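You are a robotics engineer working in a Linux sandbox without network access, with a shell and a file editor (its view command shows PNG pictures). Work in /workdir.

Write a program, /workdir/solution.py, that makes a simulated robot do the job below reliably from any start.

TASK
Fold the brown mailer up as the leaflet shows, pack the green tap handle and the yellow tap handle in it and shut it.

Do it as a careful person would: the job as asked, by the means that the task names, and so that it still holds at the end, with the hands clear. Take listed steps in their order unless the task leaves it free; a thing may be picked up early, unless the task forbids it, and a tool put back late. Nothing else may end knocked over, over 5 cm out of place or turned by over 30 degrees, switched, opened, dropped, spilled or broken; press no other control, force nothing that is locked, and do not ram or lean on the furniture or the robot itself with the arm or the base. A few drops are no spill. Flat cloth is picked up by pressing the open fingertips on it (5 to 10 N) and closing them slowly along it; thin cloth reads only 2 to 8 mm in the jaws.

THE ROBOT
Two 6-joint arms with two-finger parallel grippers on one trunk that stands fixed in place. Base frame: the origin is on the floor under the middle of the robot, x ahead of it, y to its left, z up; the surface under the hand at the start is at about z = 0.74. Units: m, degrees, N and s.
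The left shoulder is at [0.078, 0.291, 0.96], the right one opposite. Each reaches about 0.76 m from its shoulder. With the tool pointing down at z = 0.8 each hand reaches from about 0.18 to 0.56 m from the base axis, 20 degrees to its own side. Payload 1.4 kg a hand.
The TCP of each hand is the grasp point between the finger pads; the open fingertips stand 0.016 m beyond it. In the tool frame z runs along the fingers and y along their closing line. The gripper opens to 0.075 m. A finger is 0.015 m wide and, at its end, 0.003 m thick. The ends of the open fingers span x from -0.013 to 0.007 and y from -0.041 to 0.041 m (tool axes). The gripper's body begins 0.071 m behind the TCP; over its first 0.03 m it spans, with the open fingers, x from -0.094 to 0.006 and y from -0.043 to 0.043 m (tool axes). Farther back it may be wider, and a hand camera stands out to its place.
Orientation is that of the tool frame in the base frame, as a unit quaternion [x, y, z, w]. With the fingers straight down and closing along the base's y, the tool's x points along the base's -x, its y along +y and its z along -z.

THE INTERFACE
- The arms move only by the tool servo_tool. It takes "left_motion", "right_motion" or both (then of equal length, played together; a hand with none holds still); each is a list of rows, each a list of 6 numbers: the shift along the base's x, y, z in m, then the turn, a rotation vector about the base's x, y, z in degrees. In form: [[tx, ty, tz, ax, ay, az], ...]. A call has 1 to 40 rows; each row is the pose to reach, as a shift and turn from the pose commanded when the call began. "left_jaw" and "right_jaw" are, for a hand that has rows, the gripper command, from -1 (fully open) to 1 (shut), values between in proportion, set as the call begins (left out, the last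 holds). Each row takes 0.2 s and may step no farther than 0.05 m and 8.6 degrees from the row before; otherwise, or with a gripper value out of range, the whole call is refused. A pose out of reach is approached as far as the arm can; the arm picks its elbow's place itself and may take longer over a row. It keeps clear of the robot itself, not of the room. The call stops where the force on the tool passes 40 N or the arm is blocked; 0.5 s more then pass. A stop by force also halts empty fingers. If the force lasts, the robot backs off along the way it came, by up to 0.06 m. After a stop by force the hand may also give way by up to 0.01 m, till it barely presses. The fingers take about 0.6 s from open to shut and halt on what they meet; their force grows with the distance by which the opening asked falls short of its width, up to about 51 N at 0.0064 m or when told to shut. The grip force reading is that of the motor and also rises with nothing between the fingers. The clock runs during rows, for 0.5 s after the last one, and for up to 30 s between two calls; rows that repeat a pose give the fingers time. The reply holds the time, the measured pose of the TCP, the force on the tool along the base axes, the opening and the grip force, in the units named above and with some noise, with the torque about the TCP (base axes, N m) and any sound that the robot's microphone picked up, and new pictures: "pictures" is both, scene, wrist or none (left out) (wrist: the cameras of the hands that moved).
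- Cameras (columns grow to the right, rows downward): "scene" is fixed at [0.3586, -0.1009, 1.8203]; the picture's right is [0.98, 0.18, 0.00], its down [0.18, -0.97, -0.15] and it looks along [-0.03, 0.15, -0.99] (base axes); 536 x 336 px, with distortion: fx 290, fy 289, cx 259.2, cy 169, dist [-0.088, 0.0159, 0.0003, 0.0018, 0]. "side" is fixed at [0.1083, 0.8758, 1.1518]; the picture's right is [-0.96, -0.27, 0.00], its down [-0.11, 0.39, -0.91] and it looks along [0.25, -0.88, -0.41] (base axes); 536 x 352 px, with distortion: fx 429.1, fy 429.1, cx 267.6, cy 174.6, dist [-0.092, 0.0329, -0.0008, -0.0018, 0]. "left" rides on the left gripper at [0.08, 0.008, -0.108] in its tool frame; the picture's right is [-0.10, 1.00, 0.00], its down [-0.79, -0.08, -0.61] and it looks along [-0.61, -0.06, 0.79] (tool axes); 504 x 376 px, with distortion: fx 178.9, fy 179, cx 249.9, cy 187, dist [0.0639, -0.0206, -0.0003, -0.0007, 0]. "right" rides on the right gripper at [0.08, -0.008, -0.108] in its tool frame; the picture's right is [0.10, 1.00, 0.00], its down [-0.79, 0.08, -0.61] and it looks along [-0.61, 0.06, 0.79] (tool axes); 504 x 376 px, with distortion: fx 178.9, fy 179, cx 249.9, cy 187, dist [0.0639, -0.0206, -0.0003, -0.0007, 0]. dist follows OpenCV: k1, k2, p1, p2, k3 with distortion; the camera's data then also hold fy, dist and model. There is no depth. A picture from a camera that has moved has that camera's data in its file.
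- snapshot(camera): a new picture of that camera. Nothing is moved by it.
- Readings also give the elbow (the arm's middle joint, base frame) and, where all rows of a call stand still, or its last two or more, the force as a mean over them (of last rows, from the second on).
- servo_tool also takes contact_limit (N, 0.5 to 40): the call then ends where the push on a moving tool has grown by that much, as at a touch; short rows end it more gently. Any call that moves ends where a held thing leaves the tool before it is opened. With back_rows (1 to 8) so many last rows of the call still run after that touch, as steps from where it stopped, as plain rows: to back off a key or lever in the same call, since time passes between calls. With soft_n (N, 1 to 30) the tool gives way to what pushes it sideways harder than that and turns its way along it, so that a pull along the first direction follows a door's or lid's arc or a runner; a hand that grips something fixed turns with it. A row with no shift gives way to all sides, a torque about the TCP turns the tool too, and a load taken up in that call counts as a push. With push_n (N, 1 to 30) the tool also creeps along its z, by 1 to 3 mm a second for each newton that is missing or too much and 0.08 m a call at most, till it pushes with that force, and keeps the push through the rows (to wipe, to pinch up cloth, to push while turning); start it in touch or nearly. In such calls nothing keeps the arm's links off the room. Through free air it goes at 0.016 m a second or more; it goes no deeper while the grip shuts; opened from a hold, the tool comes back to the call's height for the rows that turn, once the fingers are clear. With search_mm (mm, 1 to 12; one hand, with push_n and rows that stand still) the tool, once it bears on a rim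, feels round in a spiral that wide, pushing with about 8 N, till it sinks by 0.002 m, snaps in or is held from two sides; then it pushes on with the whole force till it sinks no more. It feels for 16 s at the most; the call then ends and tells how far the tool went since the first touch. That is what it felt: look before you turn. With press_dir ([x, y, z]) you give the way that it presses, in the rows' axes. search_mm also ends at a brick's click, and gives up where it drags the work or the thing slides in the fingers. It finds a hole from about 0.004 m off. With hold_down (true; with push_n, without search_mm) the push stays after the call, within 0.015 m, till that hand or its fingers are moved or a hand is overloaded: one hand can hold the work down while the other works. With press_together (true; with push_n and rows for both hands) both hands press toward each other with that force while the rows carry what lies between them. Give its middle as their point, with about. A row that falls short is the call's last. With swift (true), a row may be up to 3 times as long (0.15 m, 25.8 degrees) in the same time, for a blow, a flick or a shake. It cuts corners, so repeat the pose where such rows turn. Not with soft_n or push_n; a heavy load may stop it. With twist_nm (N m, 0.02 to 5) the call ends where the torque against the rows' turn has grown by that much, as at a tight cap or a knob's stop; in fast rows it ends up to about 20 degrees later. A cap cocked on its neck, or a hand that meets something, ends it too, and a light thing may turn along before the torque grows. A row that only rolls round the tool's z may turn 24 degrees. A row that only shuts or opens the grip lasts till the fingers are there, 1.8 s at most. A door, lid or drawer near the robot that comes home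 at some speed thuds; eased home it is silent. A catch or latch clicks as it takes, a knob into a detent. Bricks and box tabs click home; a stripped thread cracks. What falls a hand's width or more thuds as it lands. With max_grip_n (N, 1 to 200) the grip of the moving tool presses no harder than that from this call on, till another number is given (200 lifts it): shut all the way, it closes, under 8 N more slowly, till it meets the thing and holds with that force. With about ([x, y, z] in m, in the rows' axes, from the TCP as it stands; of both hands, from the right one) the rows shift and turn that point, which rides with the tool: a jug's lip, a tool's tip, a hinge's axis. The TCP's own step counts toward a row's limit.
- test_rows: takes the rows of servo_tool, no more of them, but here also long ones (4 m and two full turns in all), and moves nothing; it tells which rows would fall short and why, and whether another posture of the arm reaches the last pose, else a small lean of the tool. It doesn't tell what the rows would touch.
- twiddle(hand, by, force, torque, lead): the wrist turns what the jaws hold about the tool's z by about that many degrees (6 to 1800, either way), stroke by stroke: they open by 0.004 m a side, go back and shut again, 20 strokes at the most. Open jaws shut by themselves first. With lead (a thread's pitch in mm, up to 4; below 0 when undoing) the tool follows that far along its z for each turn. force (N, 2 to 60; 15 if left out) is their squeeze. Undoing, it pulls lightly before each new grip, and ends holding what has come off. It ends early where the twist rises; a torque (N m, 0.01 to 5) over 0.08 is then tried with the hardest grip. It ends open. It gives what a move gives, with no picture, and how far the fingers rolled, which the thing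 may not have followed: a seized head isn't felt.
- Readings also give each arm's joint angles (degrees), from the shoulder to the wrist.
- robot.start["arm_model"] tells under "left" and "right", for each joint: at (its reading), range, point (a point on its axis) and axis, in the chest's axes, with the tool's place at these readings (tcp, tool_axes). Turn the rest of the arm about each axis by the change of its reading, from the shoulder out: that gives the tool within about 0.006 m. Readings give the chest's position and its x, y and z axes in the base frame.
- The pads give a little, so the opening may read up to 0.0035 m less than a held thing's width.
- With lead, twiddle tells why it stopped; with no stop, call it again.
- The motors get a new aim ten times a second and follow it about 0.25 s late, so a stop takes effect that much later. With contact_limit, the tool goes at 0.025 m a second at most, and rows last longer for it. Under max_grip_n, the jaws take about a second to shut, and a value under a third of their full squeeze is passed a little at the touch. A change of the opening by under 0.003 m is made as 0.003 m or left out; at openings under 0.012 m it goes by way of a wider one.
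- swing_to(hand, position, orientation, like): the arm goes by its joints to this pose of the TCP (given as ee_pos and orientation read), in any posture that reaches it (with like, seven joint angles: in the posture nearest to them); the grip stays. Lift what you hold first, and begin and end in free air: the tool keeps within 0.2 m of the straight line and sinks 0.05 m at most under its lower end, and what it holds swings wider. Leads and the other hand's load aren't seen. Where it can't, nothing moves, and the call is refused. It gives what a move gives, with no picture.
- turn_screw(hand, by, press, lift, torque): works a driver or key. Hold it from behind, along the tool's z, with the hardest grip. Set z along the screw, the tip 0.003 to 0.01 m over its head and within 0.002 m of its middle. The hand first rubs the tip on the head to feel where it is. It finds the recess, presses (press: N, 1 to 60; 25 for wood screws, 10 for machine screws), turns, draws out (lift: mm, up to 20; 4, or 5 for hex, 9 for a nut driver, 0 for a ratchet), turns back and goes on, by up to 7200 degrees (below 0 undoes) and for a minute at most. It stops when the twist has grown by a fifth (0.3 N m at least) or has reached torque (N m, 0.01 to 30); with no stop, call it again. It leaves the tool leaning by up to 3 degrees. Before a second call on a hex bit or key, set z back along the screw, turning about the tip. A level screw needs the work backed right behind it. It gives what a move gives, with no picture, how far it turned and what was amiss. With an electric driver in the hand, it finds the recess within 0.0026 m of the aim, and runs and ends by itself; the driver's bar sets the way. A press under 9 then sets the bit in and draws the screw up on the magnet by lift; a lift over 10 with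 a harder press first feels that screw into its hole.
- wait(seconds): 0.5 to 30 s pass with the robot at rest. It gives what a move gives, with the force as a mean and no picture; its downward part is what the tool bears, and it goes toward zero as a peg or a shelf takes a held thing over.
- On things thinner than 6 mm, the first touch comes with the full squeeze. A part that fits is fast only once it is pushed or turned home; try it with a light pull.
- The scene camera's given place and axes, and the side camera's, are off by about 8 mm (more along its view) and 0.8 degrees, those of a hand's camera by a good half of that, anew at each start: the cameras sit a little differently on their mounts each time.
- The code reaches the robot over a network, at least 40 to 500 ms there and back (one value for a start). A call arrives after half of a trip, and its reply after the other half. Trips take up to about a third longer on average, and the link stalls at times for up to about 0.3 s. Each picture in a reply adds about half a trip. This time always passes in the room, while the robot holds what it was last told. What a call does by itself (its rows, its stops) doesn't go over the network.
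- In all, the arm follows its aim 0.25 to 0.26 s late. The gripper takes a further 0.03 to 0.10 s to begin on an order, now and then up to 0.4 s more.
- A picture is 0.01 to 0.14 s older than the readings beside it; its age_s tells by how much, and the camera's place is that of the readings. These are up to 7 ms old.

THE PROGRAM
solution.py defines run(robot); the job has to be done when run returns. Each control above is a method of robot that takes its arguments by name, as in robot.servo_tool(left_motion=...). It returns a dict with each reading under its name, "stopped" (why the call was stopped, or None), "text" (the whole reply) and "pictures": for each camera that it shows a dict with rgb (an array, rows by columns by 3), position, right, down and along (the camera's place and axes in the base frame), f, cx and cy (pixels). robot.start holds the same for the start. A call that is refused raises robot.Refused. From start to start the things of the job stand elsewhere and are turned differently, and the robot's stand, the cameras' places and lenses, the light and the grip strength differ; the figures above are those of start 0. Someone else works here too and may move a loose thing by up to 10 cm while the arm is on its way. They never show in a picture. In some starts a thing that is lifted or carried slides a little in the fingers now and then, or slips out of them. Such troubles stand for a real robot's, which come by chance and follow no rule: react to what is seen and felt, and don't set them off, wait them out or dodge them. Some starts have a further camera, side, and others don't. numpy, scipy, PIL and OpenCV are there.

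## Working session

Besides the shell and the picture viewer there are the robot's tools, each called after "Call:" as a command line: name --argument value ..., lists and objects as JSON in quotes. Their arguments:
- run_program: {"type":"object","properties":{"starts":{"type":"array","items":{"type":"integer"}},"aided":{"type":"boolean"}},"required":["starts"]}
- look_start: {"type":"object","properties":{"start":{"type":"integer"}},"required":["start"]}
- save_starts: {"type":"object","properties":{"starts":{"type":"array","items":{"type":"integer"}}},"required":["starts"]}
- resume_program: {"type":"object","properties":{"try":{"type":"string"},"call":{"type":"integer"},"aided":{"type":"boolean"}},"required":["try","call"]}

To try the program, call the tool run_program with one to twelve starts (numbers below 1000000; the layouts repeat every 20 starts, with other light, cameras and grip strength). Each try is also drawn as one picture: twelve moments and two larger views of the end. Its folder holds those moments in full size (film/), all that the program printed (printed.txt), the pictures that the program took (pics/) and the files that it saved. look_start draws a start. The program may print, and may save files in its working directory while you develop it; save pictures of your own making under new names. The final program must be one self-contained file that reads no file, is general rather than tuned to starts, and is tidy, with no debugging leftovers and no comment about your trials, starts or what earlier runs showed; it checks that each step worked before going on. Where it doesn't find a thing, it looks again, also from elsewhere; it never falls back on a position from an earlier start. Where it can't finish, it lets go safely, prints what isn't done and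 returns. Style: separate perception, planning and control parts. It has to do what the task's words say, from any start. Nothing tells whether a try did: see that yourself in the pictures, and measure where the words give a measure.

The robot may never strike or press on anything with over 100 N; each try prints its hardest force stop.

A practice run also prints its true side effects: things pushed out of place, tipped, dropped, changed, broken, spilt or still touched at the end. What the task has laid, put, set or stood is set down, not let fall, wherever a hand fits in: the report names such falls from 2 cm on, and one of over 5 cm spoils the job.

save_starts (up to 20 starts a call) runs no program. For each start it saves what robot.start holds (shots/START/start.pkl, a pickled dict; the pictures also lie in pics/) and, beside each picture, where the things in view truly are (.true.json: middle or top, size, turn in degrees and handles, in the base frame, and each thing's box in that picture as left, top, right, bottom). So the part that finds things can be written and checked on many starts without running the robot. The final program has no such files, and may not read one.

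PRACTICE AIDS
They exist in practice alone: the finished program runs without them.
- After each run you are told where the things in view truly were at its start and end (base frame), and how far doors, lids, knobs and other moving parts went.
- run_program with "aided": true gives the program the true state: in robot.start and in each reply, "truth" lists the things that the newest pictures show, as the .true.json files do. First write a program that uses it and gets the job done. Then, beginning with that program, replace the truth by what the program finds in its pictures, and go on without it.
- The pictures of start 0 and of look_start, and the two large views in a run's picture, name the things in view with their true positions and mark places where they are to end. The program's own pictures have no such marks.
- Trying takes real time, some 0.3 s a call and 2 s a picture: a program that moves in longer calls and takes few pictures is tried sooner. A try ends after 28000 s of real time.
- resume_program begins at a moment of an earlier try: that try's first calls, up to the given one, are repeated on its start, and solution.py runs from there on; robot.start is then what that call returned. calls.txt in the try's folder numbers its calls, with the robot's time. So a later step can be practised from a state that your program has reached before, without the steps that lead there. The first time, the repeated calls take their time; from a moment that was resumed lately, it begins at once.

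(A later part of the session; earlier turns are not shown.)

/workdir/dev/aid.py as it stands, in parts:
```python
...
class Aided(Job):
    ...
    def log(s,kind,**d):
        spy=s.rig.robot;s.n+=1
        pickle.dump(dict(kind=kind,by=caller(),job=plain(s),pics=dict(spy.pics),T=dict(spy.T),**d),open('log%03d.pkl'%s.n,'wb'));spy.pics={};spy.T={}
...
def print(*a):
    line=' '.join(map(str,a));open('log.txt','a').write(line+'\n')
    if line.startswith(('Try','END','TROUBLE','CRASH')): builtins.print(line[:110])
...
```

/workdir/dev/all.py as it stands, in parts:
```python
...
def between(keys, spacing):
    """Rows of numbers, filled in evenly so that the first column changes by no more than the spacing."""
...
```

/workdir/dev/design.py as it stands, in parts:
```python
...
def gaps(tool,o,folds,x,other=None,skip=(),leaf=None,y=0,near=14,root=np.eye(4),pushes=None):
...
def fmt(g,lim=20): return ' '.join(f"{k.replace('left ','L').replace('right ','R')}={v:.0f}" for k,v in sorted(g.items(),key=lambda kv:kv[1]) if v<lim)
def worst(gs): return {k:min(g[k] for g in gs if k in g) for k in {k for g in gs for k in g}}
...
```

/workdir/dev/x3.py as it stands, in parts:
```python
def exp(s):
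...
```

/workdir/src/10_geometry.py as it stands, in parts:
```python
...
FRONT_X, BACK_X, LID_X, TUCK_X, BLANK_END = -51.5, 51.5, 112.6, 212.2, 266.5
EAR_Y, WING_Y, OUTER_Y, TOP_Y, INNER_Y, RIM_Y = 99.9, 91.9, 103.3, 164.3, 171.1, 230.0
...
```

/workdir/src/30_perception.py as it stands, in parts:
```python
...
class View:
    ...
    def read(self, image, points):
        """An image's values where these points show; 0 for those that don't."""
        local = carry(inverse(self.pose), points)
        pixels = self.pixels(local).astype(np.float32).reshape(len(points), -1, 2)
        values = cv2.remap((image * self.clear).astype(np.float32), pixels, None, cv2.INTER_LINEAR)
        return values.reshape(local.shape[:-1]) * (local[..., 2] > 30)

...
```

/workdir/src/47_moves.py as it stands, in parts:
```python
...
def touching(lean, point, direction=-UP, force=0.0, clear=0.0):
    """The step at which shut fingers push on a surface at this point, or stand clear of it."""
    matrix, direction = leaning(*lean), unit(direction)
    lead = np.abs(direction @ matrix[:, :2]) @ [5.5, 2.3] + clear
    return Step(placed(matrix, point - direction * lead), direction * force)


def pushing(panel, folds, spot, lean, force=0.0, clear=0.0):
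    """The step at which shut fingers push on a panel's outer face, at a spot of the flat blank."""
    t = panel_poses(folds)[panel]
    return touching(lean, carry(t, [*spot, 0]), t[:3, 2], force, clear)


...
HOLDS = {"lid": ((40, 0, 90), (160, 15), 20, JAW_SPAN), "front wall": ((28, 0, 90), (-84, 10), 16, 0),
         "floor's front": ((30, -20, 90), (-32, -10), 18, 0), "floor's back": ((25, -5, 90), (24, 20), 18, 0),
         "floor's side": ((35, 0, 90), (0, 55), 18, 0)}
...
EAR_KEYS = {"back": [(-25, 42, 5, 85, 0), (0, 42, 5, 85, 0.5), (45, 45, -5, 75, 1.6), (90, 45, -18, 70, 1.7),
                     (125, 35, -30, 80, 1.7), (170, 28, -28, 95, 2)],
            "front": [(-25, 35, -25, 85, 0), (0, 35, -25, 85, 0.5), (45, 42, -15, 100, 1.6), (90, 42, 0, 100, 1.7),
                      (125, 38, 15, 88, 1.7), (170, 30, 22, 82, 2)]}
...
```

```bash
cd /workdir; python3 - <<'EOF'
import glob,re,collections,numpy as np
R=collections.defaultdict(list)
for r in sorted(glob.glob('runs/081_*')):
    n=0
    for l in open(r+'/log.txt'):
        if l.startswith('X'):
            n+=1
            if n>16: break
            v=l[4:].split('[')[0].strip();A=re.findall(r'\](-?[\d.]+)',l);N=re.findall(r'\[(-?[\d.]+) (-?[\d.]+)\]',l)
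            if len(A)==1: R[(v,l[2])].append(f"{float(A[0]):.0f}({float(N[1][0]):.0f},{float(N[1][1])-float(N[0][1]):.0f}>{float(N[2][0]):.0f},{float(N[2][1])-float(N[0][1]):.0f})")
            else: print(r[9:],l[2:].strip()[:150].split(' flat')[0])
for k,v in R.items(): print(*k,*v)
EOF
```

```text
start100 r (18, -18) 12 5 [8.6 -0.2] [-5.8 0.3] [-6.0 9.9]10.4 [-6.7 14.4]15.2 [-7.4 17.1]18.8 [-10.6 25.4]28.8 [-14.9 32.7]38.3 [-22.1 40.6]50.6 rest 22.0 fla
start100 r (18, -18) 12 5 [8.1 -0.3] [-47.4 2.6] [-43.1 19.0]67.5 [-42.4 21.0]68.0 [-42.0 23.7]68.8 [-40.8 28.6]70.9 [-40.6 31.1]71.0 [-40.1 35.3]72.0 rest 41.
start101 r (18, -18) 12 5 [7.1 0.7] [-4.6 1.0] [-4.9 10.4]9.9 [-5.5 14.1]14.3 [-6.2 16.7]17.2 [-6.6 19.1]20.1 [-12.3 31.4]35.6 [-17.6 38.4]45.6 rest 19.6
start101 l (7, -18) 12 3 [9.2 -0.0] [-5.1 0.6] [-5.9 11.7]12.7 [-7.2 16.9]18.9 [-8.4 22.1]25.1 [-10.1 25.8]29.3 [-16.9 35.7]42.9 [-22.9 41.8]52.8 rest 23.8 fla
start102 r (18, -18) 12 5 [9.4 -0.8] [-5.0 -0.3] [-5.6 8.4]9.1 [-6.1 10.9]11.8 [-6.4 14.4]15.6 [-8.1 18.9]21.0 [-11.1 26.8]30.7 [-16.8 35.2]42.1 rest 17.3
start102 r (18, -18) 12 5 [7.3 -0.5] [-6.2 -0.2] [-9.4 13.6]22.5 [-10.5 16.8]26.7 [-12.8 20.9]32.4 [-17.1 25.7]40.6 [-23.0 32.0]50.7 [-30.2 37.6]61.2 rest 30.0
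start107 r (18, -18) 12 5 [8.1 -0.0] [-5.3 0.3] [-5.4 9.9]9.4 [-5.8 13.0]13.4 [-6.2 15.5]16.0 [-7.8 20.6]22.3 [-11.8 29.0]32.5 [-17.4 36.4]43.2 rest 18.7
start107 l (7, -18) 12 3 [8.2 -0.2] [-7.0 0.7] [-7.6 12.6]13.5 [-7.7 14.6]15.8 [-8.5 17.1]18.7 [-11.7 26.0]29.4 [-16.0 32.6]38.7 [-21.5 39.8]49.2 rest 22.3 fla
start108 r (18, -18) 12 5 [7.6 0.3] [-5.8 1.1] [-6.0 9.4]8.3 [-6.4 13.4]12.8 [-6.8 15.7]15.3 [-8.7 21.9]22.8 [-12.8 30.4]34.3 [-18.5 37.8]44.6 rest 18.8
start108 l (7, -18) 12 3 [9.3 -0.7] [-5.1 0.1] [-5.5 10.2]11.0 [-5.7 13.5]14.5 [-7.2 19.0]21.1 [-9.8 25.2]29.1 [-14.5 33.0]39.1 [-20.5 39.9]50.1 rest 22.2
start112 r (18, -18) 12 5 [9.4 -0.7] [-5.6 -0.4] [-6.5 10.6]12.0 [-7.1 13.8]15.7 [-7.7 17.2]19.7 [-10.1 23.1]27.2 [-14.0 30.5]36.2 [-20.5 38.5]48.3 rest 20.9 f
start112 l (7, -18) 12 3 [8.4 0.5] [-7.6 1.4] [-7.7 11.2]10.5 [-8.3 14.2]13.9 [-8.9 17.5]17.8 [-10.8 23.9]25.4 [-15.5 33.0]37.6 [-20.0 38.6]45.5 rest 19.5
start19 r (18, -18) 12 5 [9.8 0.8] [-5.0 1.3] [-5.1 11.1]10.0 [-5.5 14.2]13.6 [-6.3 17.5]17.4 [-8.2 23.8]24.9 [-13.7 33.2]37.5 [-17.8 38.3]45.3 rest 19.4
start19 l (7, -18) 12 3 [7.5 -0.3] [-6.1 0.3] [-6.2 10.1]11.0 [-7.4 15.3]17.2 [-8.1 18.9]21.0 [-10.1 23.9]27.1 [-16.3 34.2]41.3 [-20.8 39.2]49.0 rest 21.6 fla
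(7, -18) 12 3 r 13(-6,1>-7,12) 51(-11,2>-26,19) 13(-6,1>-6,12) 10(-6,1>-7,10) 38(-9,1>-17,17) 11(-6,1>-7,11) 10(-7,1>-6,10) 11(-6,0>-7,10) 12(-6,1>-7,12)
(18, -18) 7 2 r 8(-4,1>-4,8) 40(-15,3>-20,13) 7(-3,1>-4,8) 6(-4,1>-4,7) 17(-6,2>-7,9) 2(-4,2>-29,17) 8(-4,1>-5,9) 6(-4,1>-5,6) 1(-4,2>-26,11)
(18, -18) 7 5 r 8(-4,0>-4,9) 44(-18,2>-24,10) 5(-3,0>-3,6) 7(5,0>-4,7) 17(4,0>-7,9) 6(5,-0>-4,7) 8(2,-0>-4,9) 9(-4,0>-5,10) 6(4,0>-4,8)
(18, -18) 12 5 r 10(-5,1>-6,11) 64(-43,3>-41,16) 11(-5,0>-5,11) 13(-5,0>-6,13) 26(-6,0>-11,17) 8(-6,0>-6,8) 9(-6,0>-6,10) 9(-6,0>-6,9) 8(-5,1>-5,9)
(12, -10) 8 4 r 8(-4,0>-5,8) 53(-26,1>-30,11) 10(-4,0>-4,10) 9(-4,0>-5,9) 24(-5,0>-8,15) 10(-4,0>-5,10) 7(-5,0>-5,8) 8(-4,0>-5,8) 8(-4,0>-4,8)
(28, -18) 10 5 r 7(-4,0>-5,7) 50(-31,1>-32,15) 6(-4,0>-4,7) 5(-4,1>-4,6) 21(4,0>-9,10) 5(-4,0>-4,6) 5(-5,0>-5,6) 8(-5,0>-5,8) 0(-5,2>-37,20)
(12, -18) 16 6 r 14(-7,0>-8,14) 76(-52,4>-49,17) 15(-6,0>-7,15) 12(-7,0>-7,11) 31(-7,0>-13,21) 14(-7,1>-7,13) 12(-7,0>-8,12) 15(-7,0>-8,15) 12(-6,1>-7,12)
(7, -18) 12 3 l 12(-6,0>-6,11) 14(-8,1>-9,13) 10(-7,1>-6,10) 11(-8,1>-8,11) 10(-7,1>-7,10)
(18, -18) 7 2 l 5(-4,0>-4,5) 1(-6,1>-28,15) 6(-4,1>-4,7) 5(-6,1>-6,6) 6(-5,1>-5,7)
(18, -18) 7 5 l 9(-2,0>-4,9) 7(3,-0>-6,7) 5(5,-0>-4,6) 6(-6,0>-6,6) 6(5,0>-5,7)
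(18, -18) 12 5 l 10(-5,0>-6,10) 10(-7,0>-7,10) 7(-6,0>-6,8) 8(-7,0>-7,8) 9(-6,0>-6,9)
(12, -10) 8 4 l 8(-4,0>-4,8) 10(-5,0>-6,9) 9(-4,0>-4,9) 6(-6,0>-6,7) 8(-4,-0>-5,8)
(28, -18) 10 5 l 0(-5,2>-40,17) 6(-6,0>-6,6) 4(-4,0>-4,5) 4(-6,0>-6,5) 5(-5,0>-5,6)
(12, -18) 16 6 l 12(-6,0>-7,11) 14(-8,0>-9,13) 14(-6,0>-7,14) 12(-10,0>-10,12) 14(-7,0>-8,14)
```

```bash
cd /workdir; for r in 081_start0 081_start19 081_start101 080_start106; do echo $r; grep -A14 "== 2" runs/$r/log.txt | grep -v "^X\|state" | cut -c1-260 | grep -B2 -A2 REACH; done
```

```text
081_start0
10 slide c157 [313.0, 8.2, -3.1] d[1, 8, -1] e[-1.5, 0.2, -0.7] fit166  | 
11 slide c173 [313.0, 8.5, -3.1] d[1, 8, -1] e[-1.5, 0.4, -0.8] fit167  | 
  REACH ['left hand out of reach, approached as far as the arm can: row 1 (row 1: the arm would meet the other arm; short by 0.003 m and 1.0 degrees)']
Try 1 to square the blank up: a move ended early: out of reach.
  at ['square_blank:1998', 'slide:1988', 'follow:1650', 'move:2385', 'move:1592', 'play:1633']
  REACH ['left hand out of reach, approached as far as the arm can: row 2 (row 2: the arm would meet the other arm; short by 0.003 m and 0.0 degrees)']
13 take_stock c192 [300.5, 0.5, 0.4] d[-13, -8, 4] e[-0.2, 0.9, -0.2] fit143  | 
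  REACH ['left hand out of reach, approached as far as the arm can: row 9 (row 9: the arm would meet the other arm; short by 0.004 m and 0.0 degrees)']
Try 2 to square the blank up: a move ended early: out of reach.
  at ['square_blank:1998', 'slide:1987', 'move:2385', 'move:1592', 'play:1633']
081_start19
9 slide c143 [309.4, -16.0, -0.7] d[-3, -16, 2] e[0.3, 0.4, -0.6] fit162  | 
10 slide c159 [310.4, -8.0, -2.3] d[-2, -8, 0] e[0.3, 0.4, -0.1] fit162  | 
  REACH ['left hand out of reach, approached as far as the arm can: row 1 (row 1: the arm would meet the other arm; short by 0.008 m and 1.0 degrees)']
Try 1 to square the blank up: a move ended early: out of reach.
  at ['square_blank:1998', 'slide:1988', 'follow:1650', 'move:2385', 'move:1592', 'play:1633']
081_start101
10 slide c154 [330.3, -11.4, -1.8] d[1, -11, 1] e[-0.6, 0.1, -0.0] fit180  | 
11 slide c170 [327.3, -8.7, -2.3] d[-2, -9, 0] e[-0.7, -0.3, 0.5] fit181  | 
  REACH ['left hand out of reach, approached as far as the arm can: row 1 (row 1: the arm would meet the other arm; short by 0.006 m and 1.0 degrees)']
Try 1 to square the blank up: a move ended early: out of reach.
  at ['square_blank:1998', 'slide:1988', 'follow:1650', 'move:2385', 'move:1592', 'play:1633']
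080_start106
9 slide c138 [325.0, -13.8, -1.1] d[0, -14, 1] e[-0.9, 0.1, -0.2] fit177  | 
10 slide c154 [324.1, -12.7, -1.3] d[-1, -13, 1] e[-0.8, 0.1, 0.5] fit177  | 
  REACH ['left hand out of reach, approached as far as the arm can: row 1 (row 1: the arm would meet the other arm; short by 0.022 m and 4.0 degrees)']
Try 1 to square the blank up: a move ended early: out of reach.
  at ['square_blank:1998', 'slide:1988', 'follow:1650', 'move:2385', 'move:1592', 'play:1633']
```

```bash
cd /workdir; grep -A200 "== 6" runs/080_start111/log.txt | cut -c1-130 | head -75
```

```text
== 6 fold the ears in call 318 t 703
24 fold_ears c327 [431.9, -9.9, 3.6] d[-1, 1, 0] e[-2.2, 0.9, 0.7] fit228 F=78 | 
  c331 r -63,126,24 m-2,-2,-1 p0,0,0 o0 box2,-1,-1 
  c333 r -56,129,24 m2,0,0 p0,-1,1 o0 box2,-1,-1 Rfe=5
  c335 r -47,129,24 m3,2,1 p1,1,0 o0 box2,-1,-1 F=89 Rfe=12
  c337 r -39,123,23 m5,2,4 p2,2,-1 o0 box2,-1,0 F=95 Rfe=28
  c339 r -36,117,23 m9,5,5 p2,3,-1 o0 box5,-1,1 Rfe=30
  c341 r -39,109,23 m14,9,5 p1,3,-1 o0 box7,0,2 F=98 Rfe=28
  c343 r -42,110,28 m15,21,0 p0,3,-1 o0 box7,0,2 F=104 Ro=-5 Rt=4
  c345 r -50,109,32 m17,31,-5 p-1,3,-1 o0 box7,0,2 
  c347 r -60,113,33 m15,43,-8 p-1,2,-1 o0 box7,1,2 F=96 Ro=-0 Rt=1
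  c349 r -60,113,34 m13,44,-9 p-2,2,-1 o0 box7,2,2 
  c351 r -40,115,27 m10,-1,0 p0,0,0 o0 box7,2,2 F=91 Rfe=15
25 fold_ears c356 [437.7, -7.2, 6.5] d[6, 3, 3] e[-2.2, 1.3, 0.6] fit230 F=78 | Rfe~9/13
Try 1 to fold the ears in: the crease of the right front ear stands at 9 degrees.
  at ['fold_ears:2113', 'require:1817']
  state B=76 F=78 lid=-36 Lbe=-10 Lfe=-1 Lo=1 Rbe=-10 Rfe=13 Rw=21
27 take_stock c367 [439.1, -8.6, 6.2] d[1, -1, 0] e[-0.8, -0.0, 0.4] fit319  | Li~-4/-0
28 fold_ears c376 [438.4, -7.9, 6.4] d[-1, 1, 0] e[-1.6, 0.7, 0.5] fit234  | 
  c380 r -61,126,26 m-4,-1,-3 p0,0,0 o0 box2,-1,-1 
  c382 r -53,129,25 m-1,0,-1 p0,0,0 o0 box2,-1,-1 
  c384 r -46,128,24 m3,1,1 p0,0,0 o0 box2,-1,-1 F=82 Rfe=25
  c386 r -37,121,24 m3,0,2 p1,2,0 o0 box2,-1,-1 F=87 Rfe=46
  c388 r -22,109,33 m-5,-4,-5 p0,2,0 o0 box2,-1,-1 F=80 Rfe=85
  c390 r -23,101,27 m-1,0,1 p-1,1,-1 o0 box2,-1,-1 F=77 Rfe=98
  c392 r -28,91,26 m3,2,1 p-2,1,0 o0 box2,-1,-1 F=74 Rfe=117
  c394 r -35,78,27 m4,-1,0 p-2,1,0 o0 box2,-1,-1 F=71 Rfe=140
  c396 r -44,71,26 m2,1,-1 p-2,0,-1 o0 box2,-1,-1 Rfe=156
  c398 r -44,70,25 m0,0,0 p-1,0,-1 o0 box2,-1,-1 Rfe=158
  c400 r -33,116,28 m3,-1,0 p0,0,0 o0 box2,-1,-1 Rfe=90
29 fold_ears c405 [437.6, -7.6, 6.4] d[-1, 0, 0] e[-2.4, 0.9, 0.5] fit219  | 
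  c409 r 68,132,24 m-2,5,-2 p0,0,0 o0 box3,-1,0 B=70 Rbe=-13
  c411 r 51,128,22 m4,-1,2 p-1,1,0 o0 box3,-1,0 
  c413 r 41,123,25 m4,-4,1 p-1,1,0 o0 box3,-1,0 
  c415 r 34,116,27 m3,-5,0 p0,1,0 o0 box3,-1,0 
  c417 r 31,111,30 m-2,-2,-1 p1,1,0 o0 box3,-1,0 
  c419 r 30,99,33 m-4,-2,-3 p1,0,0 o0 box3,-1,0 
  c421 r 30,89,31 m-4,-1,-2 p1,0,0 o0 box3,-1,0 
  c423 r 40,77,32 m-7,-2,-4 p0,0,1 o0 box3,-1,0 
  c425 r 48,71,30 m-6,-1,-4 p0,0,1 o0 box3,-1,0 
  c427 r 51,69,28 m-5,-1,-3 p0,0,1 o0 box3,-1,0 
  c429 r 33,117,28 m-2,-1,0 p0,0,0 o0 box3,-1,0 
30 fold_ears c434 [438.3, -8.4, 6.8] d[1, -1, 0] e[-2.7, 1.1, -0.1] fit226  | 
Try 2 to fold the ears in: the crease of the right back ear stands at -12 degrees.
  at ['fold_ears:2113', 'require:1817']
  state B=70 F=70 lid=-37 Lbe=-10 Lfe=-1 Rbe=-12 Rfe=90 Rw=21
32 take_stock c448 [439.9, -9.2, 6.6] d[2, -1, 0] e[-1.0, 0.3, -0.3] fit321  | 
33 fold_ears c456 [438.6, -9.1, 6.8] d[-1, 0, 0] e[-2.4, 0.4, -0.1] fit229  | 
  c460 r 66,128,18 m1,1,3 p0,0,0 o0 box3,-1,0 B=64
  c462 r 58,128,26 m1,-1,-2 p-1,0,1 o0 box3,-1,0 
  c464 r 45,124,27 m3,-3,-1 p-1,0,0 o0 box3,-1,0 
  c466 r 38,119,30 m0,-3,0 p0,1,0 o0 box3,-1,0 
  c468 r 33,112,32 m-2,-1,-1 p0,0,0 o0 box3,-1,0 
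  c470 r 31,100,33 m-2,-1,-1 p1,0,0 o0 box3,-1,0 
  c472 r 33,90,33 m-3,0,-1 p1,0,0 o0 box3,-1,0 
  c474 r 41,80,34 m-5,0,-4 p0,0,0 o0 box3,-1,0 
  c476 r 50,74,28 m-5,2,-2 p0,-1,0 o0 box3,-1,0 
  c478 r 53,69,29 m-5,-1,-3 p0,0,0 o0 box3,-1,0 
  c480 r 35,117,31 m-1,0,0 p0,0,0 o0 box3,-1,0 
34 fold_ears c485 [439.0, -8.8, 7.0] d[0, 0, 0] e[-3.0, 0.6, 0.1] fit232  | 
Try 3 to fold the ears in: the crease of the right back ear stands at -13 degrees.
  at ['fold_ears:2113', 'require:1817']
  state B=64 F=70 lid=-36 Lbe=-10 Lfe=-1 Rfe=90 Rt=1 Rw=21
TROUBLE 6 fold the ears in
```

```bash
cd /workdir; cat dev/design.py; for r in runs/080_*; do echo $r $(grep -A400 "== 4" $r/log.txt | grep -B400 "== 6" | grep -o " [BF]=[-0-9]*\| lid=[-0-9]*" | tr -d '\n'); done
```

```text
"""offline clearance tool; the acting hand is the left one, the holder the right one (mirrored pose)"""
from base import *
from scipy.optimize import minimize
from scipy.ndimage import distance_transform_edt as edt
class Shape:
    """What an arm fills of the room at some joint angles."""

    def __init__(self, chain, q, opening):
        self.hand = carry(chain.forward(q), hand_cloud(int(round(opening / 5)) * 5))
        self.middles, self.radii = link_balls(chain, q)

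    def gap(self, other):
        tree = cKDTree(other.hand)
        return min(tree.query(self.hand, distance_upper_bound=60)[0].min(),
                   (tree.query(self.middles)[0] - self.radii).min(),
                   (cKDTree(self.hand).query(other.middles)[0] - other.radii).min(),
                   (np.linalg.norm(self.middles[:, None] - other.middles, axis=2)
                    - self.radii[:, None] - other.radii).min())

    def gap_to(self, distance):
        """The gap to a thing, given the function for the distance of points from it."""
        return min(distance(self.hand).min(), (distance(self.middles[8:]) - self.radii[8:]).min())


S0=load(3);ARM={h:Arm(h,S0) for h in HANDS}
SDF={}
for n,(_,_,_,o) in PANELS.items():
    m=np.zeros((1280,1280),np.uint8);cv2.fillPoly(m,[np.int32(np.round((np.array([c[:2] for c in o])+320)*2))],1)
    SDF[n]=((edt(1-m)-edt(m))/2).astype(np.float32)
def panel_gap(name,t,P):
    p=carry(inverse(t),P);ij=np.clip(np.round((p[:,:2]+320)*2).astype(int),0,1279)
    a=SDF[name][ij[:,1],ij[:,0]];b=np.abs(p[:,2]-1.5)-1.5
    return np.hypot(np.maximum(a,0),np.maximum(b,0))+np.minimum(np.maximum(a,b),0)
att=leaning
MIR=np.diag([1.,-1,1,1])
def mirror(t): return MIR@t@MIR
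@lru_cache
def dense(o):
    return np.vstack([hand_cloud(o),box_points((-94,-43,-88),(6,43,-58),5),box_points((68,-20,-122),(94,20,-95),5)])
def ik(h,t,seed=None):
    ch=ARM[h].chain
    for sd in ([seed] if seed is not None else [])+[ARM[h].q,ARM[h].q*[0,1,1,.3,1,0]]:
        q=ch.solve(t,sd)
        if q is not None and ch.margin(q)>-40: return q
def crossing(name,t,T,o):
    """depth by which a panel cuts through the solid hand"""
    c=np.array([[*p[:2],1.5] for p in PANELS[name][3]])
    return 0
def gaps(tool,o,folds,x,other=None,skip=(),leaf=None,y=0,near=14,root=np.eye(4),pushes=None):
    M=planar(x,y,0);c=dense(int(o));P=carry(tool,c);g={}
    far=c[:,2]<16-near
    for n,t in panel_poses(folds).items():
        if n in skip: continue
        d=panel_gap(n,root@t,P[far]).min()
        if d<25: g[n]=d
    g['table']=P[c[:,2]<-20,2].min()
    if pushes:
        k=(c[:,2]<2)&(c[:,2]>-12);g['side']=-carry(inverse(root@panel_poses(folds)[pushes]),P[k])[:,2].max()+6
    q=ik('left',M@tool)
    if q is None: g['joint']=-50;return g
    sh=Shape(ARM['left'].chain,q,o);g['joint']=ARM['left'].chain.margin(q);g['trunk']=sh.gap_to(trunk_distance)
    g['table']=min(g['table'],(sh.middles[:,2]-sh.radii).min()-740)
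    leaf=leaf or max(580,x+275)
    g['leaf']=sh.gap_to(lambda p:np.maximum((leaf-p[:,0])*cos(25)+(p[:,2]-740)*sin(25),p[:,2]-1010))
    if other is not None:
        q2=ik('right',M@mirror(other[0]))
        g['arm']=sh.gap(Shape(ARM['right'].chain,q2,other[1])) if q2 is not None else -99
    return g
def fmt(g,lim=20): return ' '.join(f"{k.replace('left ','L').replace('right ','R')}={v:.0f}" for k,v in sorted(g.items(),key=lambda kv:kv[1]) if v<lim)
def worst(gs): return {k:min(g[k] for g in gs if k in g) for k in {k for g in gs for k in g}}
def report(label,tool,o,folds,xs,**k): print(label,fmt(worst([gaps(tool,o,folds,x,**k) for x in xs])))
def best(label,make,start,o,folds,xs,pull=0.002,**k):
    def cost(p):
        g=worst([gaps(make(*p),o,folds,x,**k) for x in xs])
        return sum(np.exp(-min(v,40)/5) for v in g.values())+pull*((p-start)**2).sum()/100
    start=np.array(start,float)
    r=minimize(cost,start,method='Nelder-Mead',options=dict(initial_simplex=np.vstack([start,start+12*np.eye(len(start))]),maxfev=120,xatol=1,fatol=1e-3))
    report(f'{label} {np.round(r.x).astype(int).tolist()}:',make(*r.x),o,folds,xs,**k);return r.x
runs/080_start100
runs/080_start101 lid=-35 B=74
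runs/080_start102 lid=-36 B=76
runs/080_start103 lid=-32 B=75
runs/080_start104 lid=-35 B=76
runs/080_start105 lid=-36 B=74
runs/080_start106 lid=-35 B=74
runs/080_start107 lid=-36 B=75
runs/080_start108 lid=-35 B=74
runs/080_start109 lid=-35 B=76
runs/080_start111 lid=-36 B=76
runs/080_start112 lid=-36 B=74
```

```bash
cd /workdir/dev; cat > e28.py <<'EOF'
from design import *
def folds_of(wall,w,e,wing):
    F={'back':75,'front':76,'lid':-35,'left wing':wing,'left back ear':-10,'left front ear':0}
    if wall=='back': F['left front ear']=88;F['front']=70
    F[wall]=w;F[f'left {wall} ear']=e;return F
hold=(touching(HOLDS["floor's side"][0],np.array([0,55,3])).pose,0)
def G(wall,e,lean,up=14,out=36,clear=0,xs=(424,440)):
    gs=[]
    for w,wing,x in ((76 if e<100 else 68,0,xs[0]),(82 if e<100 else 72,22,xs[1])):
        F=folds_of(wall,w,e,wing);spot=((BACK_X+up) if wall=='back' else FRONT_X-up,EAR_Y+out)
        t=pushing(f'left {wall} ear',F,spot,lean,0,clear).pose
        gs.append(gaps(t,0,F,x,other=hold,near=12,leaf=x+168))
    return worst(gs)
def opt(wall,e,start,**k):
    def cost(p):
        g=G(wall,e,p,**k);return sum(np.exp(-min(v*(2 if 'ear' in n and wall in n else 1),40)/6) for n,v in g.items())+0.003*((p-start)**2).sum()/100
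    start=np.array(start,float)
    r=minimize(cost,start,method='Nelder-Mead',options=dict(initial_simplex=np.vstack([start,start+12*np.eye(3)]),maxfev=70,xatol=1,fatol=1e-3))
    print(wall,e,np.round(r.x).astype(int).tolist(),fmt(G(wall,e,r.x,**k)))
if __name__=='__main__':
    for wall in('front','back'):
        for k in EAR_KEYS[wall]: print('old',wall,k[:4],fmt(G(wall,max(k[0],-10),k[1:4],22,30)))
    for e,s in((0,(35,-35,85)),(30,(40,-30,95)),(60,(42,-15,100)),(90,(42,0,100)),(125,(38,15,88)),(160,(30,22,82))): opt('front',e,s)
    for e,s in((-10,(62,10,10)),(-10,(45,10,60)),(30,(60,5,20)),(60,(55,-5,40)),(90,(45,-18,70)),(125,(35,-30,80)),(160,(28,-28,95))): opt('back',e,s)
EOF
time python3 e28.py
```

```text
old front (-25, 35, -25, 85) Lfront ear=-1
old front (0, 35, -25, 85) Lfront ear=-1
old front (45, 42, -15, 100) Lfront ear=-1 front=20
old front (90, 42, 0, 100) Lfront ear=-1
old front (125, 38, 15, 88) Lfront ear=4
old front (170, 30, 22, 82) Lfront ear=8 front=11
old back (-25, 42, 5, 85) Lback ear=-1 Lwing=-1 lid=17
old back (0, 42, 5, 85) Lwing=-1 Lback ear=-1 lid=19
old back (45, 45, -5, 75) Lback ear=-1 Lwing=-1
old back (90, 45, -18, 70) Lback ear=1
old back (125, 35, -30, 80) Lback ear=4 Lfront ear=10
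old back (170, 28, -28, 95) Lfront ear=3 Lback ear=9 back=13
front 0 [24, -36, 90] Lfront ear=3 front=16 joint=19 trunk=20
front 30 [43, -27, 116] Lfront ear=6 Louter=19 joint=19
front 60 [54, -23, 129] Lfront ear=8 Louter=18
front 90 [51, 1, 106] Lfront ear=3 table=16
front 125 [46, 12, 70] Lfront ear=8
front 160 [34, 24, 80] Lfront ear=10 front=18
back -10 [55, -4, 29] Lback ear=-1 Lwing=13 Louter=17 table=20
back -10 [43, 2, 71] Lback ear=-1 Lwing=-1 Louter=19
back 30 [57, -1, 22] Lback ear=5 Lwing=15 Louter=17
back 60 [55, -7, 36] Lback ear=7 Lwing=9 table=18 Louter=19
back 90 [51, -7, 92] Lback ear=3 table=16
back 125 [46, -17, 70] Lback ear=5
back 160 [23, -14, 96] Lback ear=6 Lfront ear=15 back=17
real	0m14.331s
user	0m14.105s
sys	0m0.315s
```

```bash
cd /workdir/dev; cat > e29.py <<'EOF'
from e28 import *
for lean in((60,0,15),(62,6,5),(66,4,0),(58,8,25)):
  for clear in(14,20):
    print(lean,clear,fmt(G('back',-12,lean,clear=clear),30))
for lean in((28,-36,92),(35,-36,100)):
    print(lean,fmt(G('front',0,lean,clear=12),30))
K={"back":[(-12,62,4,10),(30,58,0,22),(60,55,-7,36),(90,50,-14,58),(125,42,-20,75),(168,26,-22,95)],
"front":[(0,30,-36,95),(30,42,-28,112),(60,49,-20,120),(90,48,0,105),(125,43,12,82),(168,33,24,80)]}
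for wall in K:
    for k in between(K[wall],16): print(wall,k.round(),fmt(G(wall,min(k[0],160),k[1:])))
EOF
python3 e29.py
```

```text
(60, 0, 15) 14 leaf=-17 Lback ear=7 table=8 joint=28
(60, 0, 15) 20 leaf=-22 table=7 Lback ear=13 joint=28
(62, 6, 5) 14 leaf=-45 table=4 Lback ear=10 joint=14
(62, 6, 5) 20 leaf=-50 joint=-50 table=2 Lback ear=16
(66, 4, 0) 14 leaf=-45 table=-6 Lback ear=10 joint=22
(66, 4, 0) 20 leaf=-50 table=-8 Lback ear=16 joint=17
(58, 8, 25) 14 joint=-50 leaf=-38 Lback ear=10 table=11 Lwing=18
(58, 8, 25) 20 joint=-50 leaf=-43 table=9 Lback ear=15 Lwing=20
(28, -36, 92) trunk=3 joint=15 Lfront ear=16 table=29
(35, -36, 100) trunk=-13 joint=11 Lfront ear=16 table=26
back [-12.  62.   4.  10.] leaf=-23 Lback ear=-0 table=8 Louter=17
back [ 2. 61.  3. 14.] leaf=-7 Lback ear=2 table=12 Louter=14 Ltop=19
back [16. 59.  1. 18.] Lback ear=3 leaf=11 Louter=15 table=17 Ltop=18 Linner=20
back [30. 58.  0. 22.] Lback ear=5 Lwing=16 Louter=17 Linner=19
back [45. 56. -4. 29.] Lback ear=7 Lwing=9 Louter=18
back [60. 55. -7. 36.] Lback ear=7 Lwing=9 table=18 Louter=19
back [ 75.  52. -10.  47.] Lwing=0 Lback ear=5 table=14 Linner=20
back [ 90.  50. -14.  58.] Lback ear=3 Lwing=6 table=15 Linner=16
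back [102.  47. -16.  64.] Lback ear=3
back [113.  45. -18.  69.] Lback ear=4
back [125.  42. -20.  75.] Lback ear=5 Lfront ear=16
back [139.  37. -21.  82.] Lback ear=5 Lfront ear=9
back [154.  31. -21.  88.] Lfront ear=4 Lback ear=7
back [168.  26. -22.  95.] Lfront ear=2 Lback ear=9 back=18
front [  0.  30. -36.  95.] Lfront ear=4 trunk=8 joint=16
front [ 15.  36. -32. 104.] Lfront ear=5 joint=17 Louter=18 trunk=19
front [ 30.  42. -28. 112.] Lfront ear=5 Louter=19 joint=19
front [ 45.  46. -24. 116.] Lfront ear=5 Louter=19
front [ 60.  49. -20. 120.] Lfront ear=5 Louter=20
front [ 75.  48. -10. 112.] Lfront ear=2 front=18
front [ 90.  48.   0. 105.] Lfront ear=2
front [102.  46.   4.  97.] Lfront ear=2
front [113.  45.   8.  90.] Lfront ear=3
front [125.  43.  12.  82.] Lfront ear=5
front [139.  40.  16.  81.] Lfront ear=7
front [154.  36.  20.  81.] Lfront ear=9 front=20
front [168.  33.  24.  80.] Lfront ear=10 front=18
```

```bash
cd /workdir/dev; python3 - <<'EOF'
s=open('e28.py').read()
s=s.replace("if wall=='back': F['left front ear']=88;F['front']=70","if wall=='back': F['front']=28\n    else: F['left back ear']=88")
s=s.replace("    gs=[]\n","    gs=[]\n    if wall=='back': xs=(305,350)\n").replace("leaf=x+168","leaf=x+(275 if wall=='back' else 168)")
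open('e28.py','w').write(s)
EOF
cat > e29.py <<'EOF'
from e28 import *
for lean in((56,10,15),(56,20,15),(54,20,35),(60,15,0),(50,25,25)):
    print(lean,fmt(G('back',-12,lean,clear=18),30),'|',fmt(G('back',-10,lean),30))
for e,s in((-10,(56,20,15)),(30,(56,12,22)),(60,(55,0,30)),(90,(55,-14,40)),(125,(45,-25,65)),(160,(28,-28,90))): opt('back',e,s)
for lean in((28,-31,92),(26,-33,88)):
    print(lean,fmt(G('front',0,lean,clear=12),30),'|',fmt(G('front',0,lean),30))
EOF
python3 e29.py
```

```text
(56, 10, 15) table=11 Lback ear=14 Lwing=22 | Lback ear=-0 table=16 Louter=18 Lwing=20
(56, 20, 15) table=1 joint=14 leaf=16 Lback ear=17 Lwing=25 | Lback ear=0 table=6 joint=19 Louter=20 Lwing=23
(54, 20, 35) table=11 Lwing=17 joint=17 Lback ear=17 leaf=27 | Lback ear=1 Lwing=8 table=15 Louter=21 joint=21
(60, 15, 0) table=-15 Lback ear=17 leaf=22 joint=24 | table=-10 Lback ear=-0 Louter=18 Ltop=25 joint=28
(50, 25, 25) joint=3 leaf=9 table=11 Lback ear=18 Lwing=18 | Lback ear=1 joint=10 Lwing=13 table=16 Louter=22 leaf=28
back -10 [55, 18, 25] Lback ear=1 table=14 Lwing=16
back 30 [59, 18, 18] Lback ear=7 table=15 Lwing=16 Louter=17 Linner=20
back 60 [55, -17, 11] Lback ear=8 Louter=19
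back 90 [49, -21, -23] Lback ear=10
back 125 [44, -21, 68] Lback ear=5
back 160 [26, -29, 96] Lback ear=10 back=19
(28, -31, 92) Lfront ear=14 joint=18 trunk=23 front=24 | Lfront ear=2 front=18 joint=20 Louter=24
(26, -33, 88) Lfront ear=14 joint=18 trunk=21 front=23 | Lfront ear=2 front=17 joint=20 Louter=24
```

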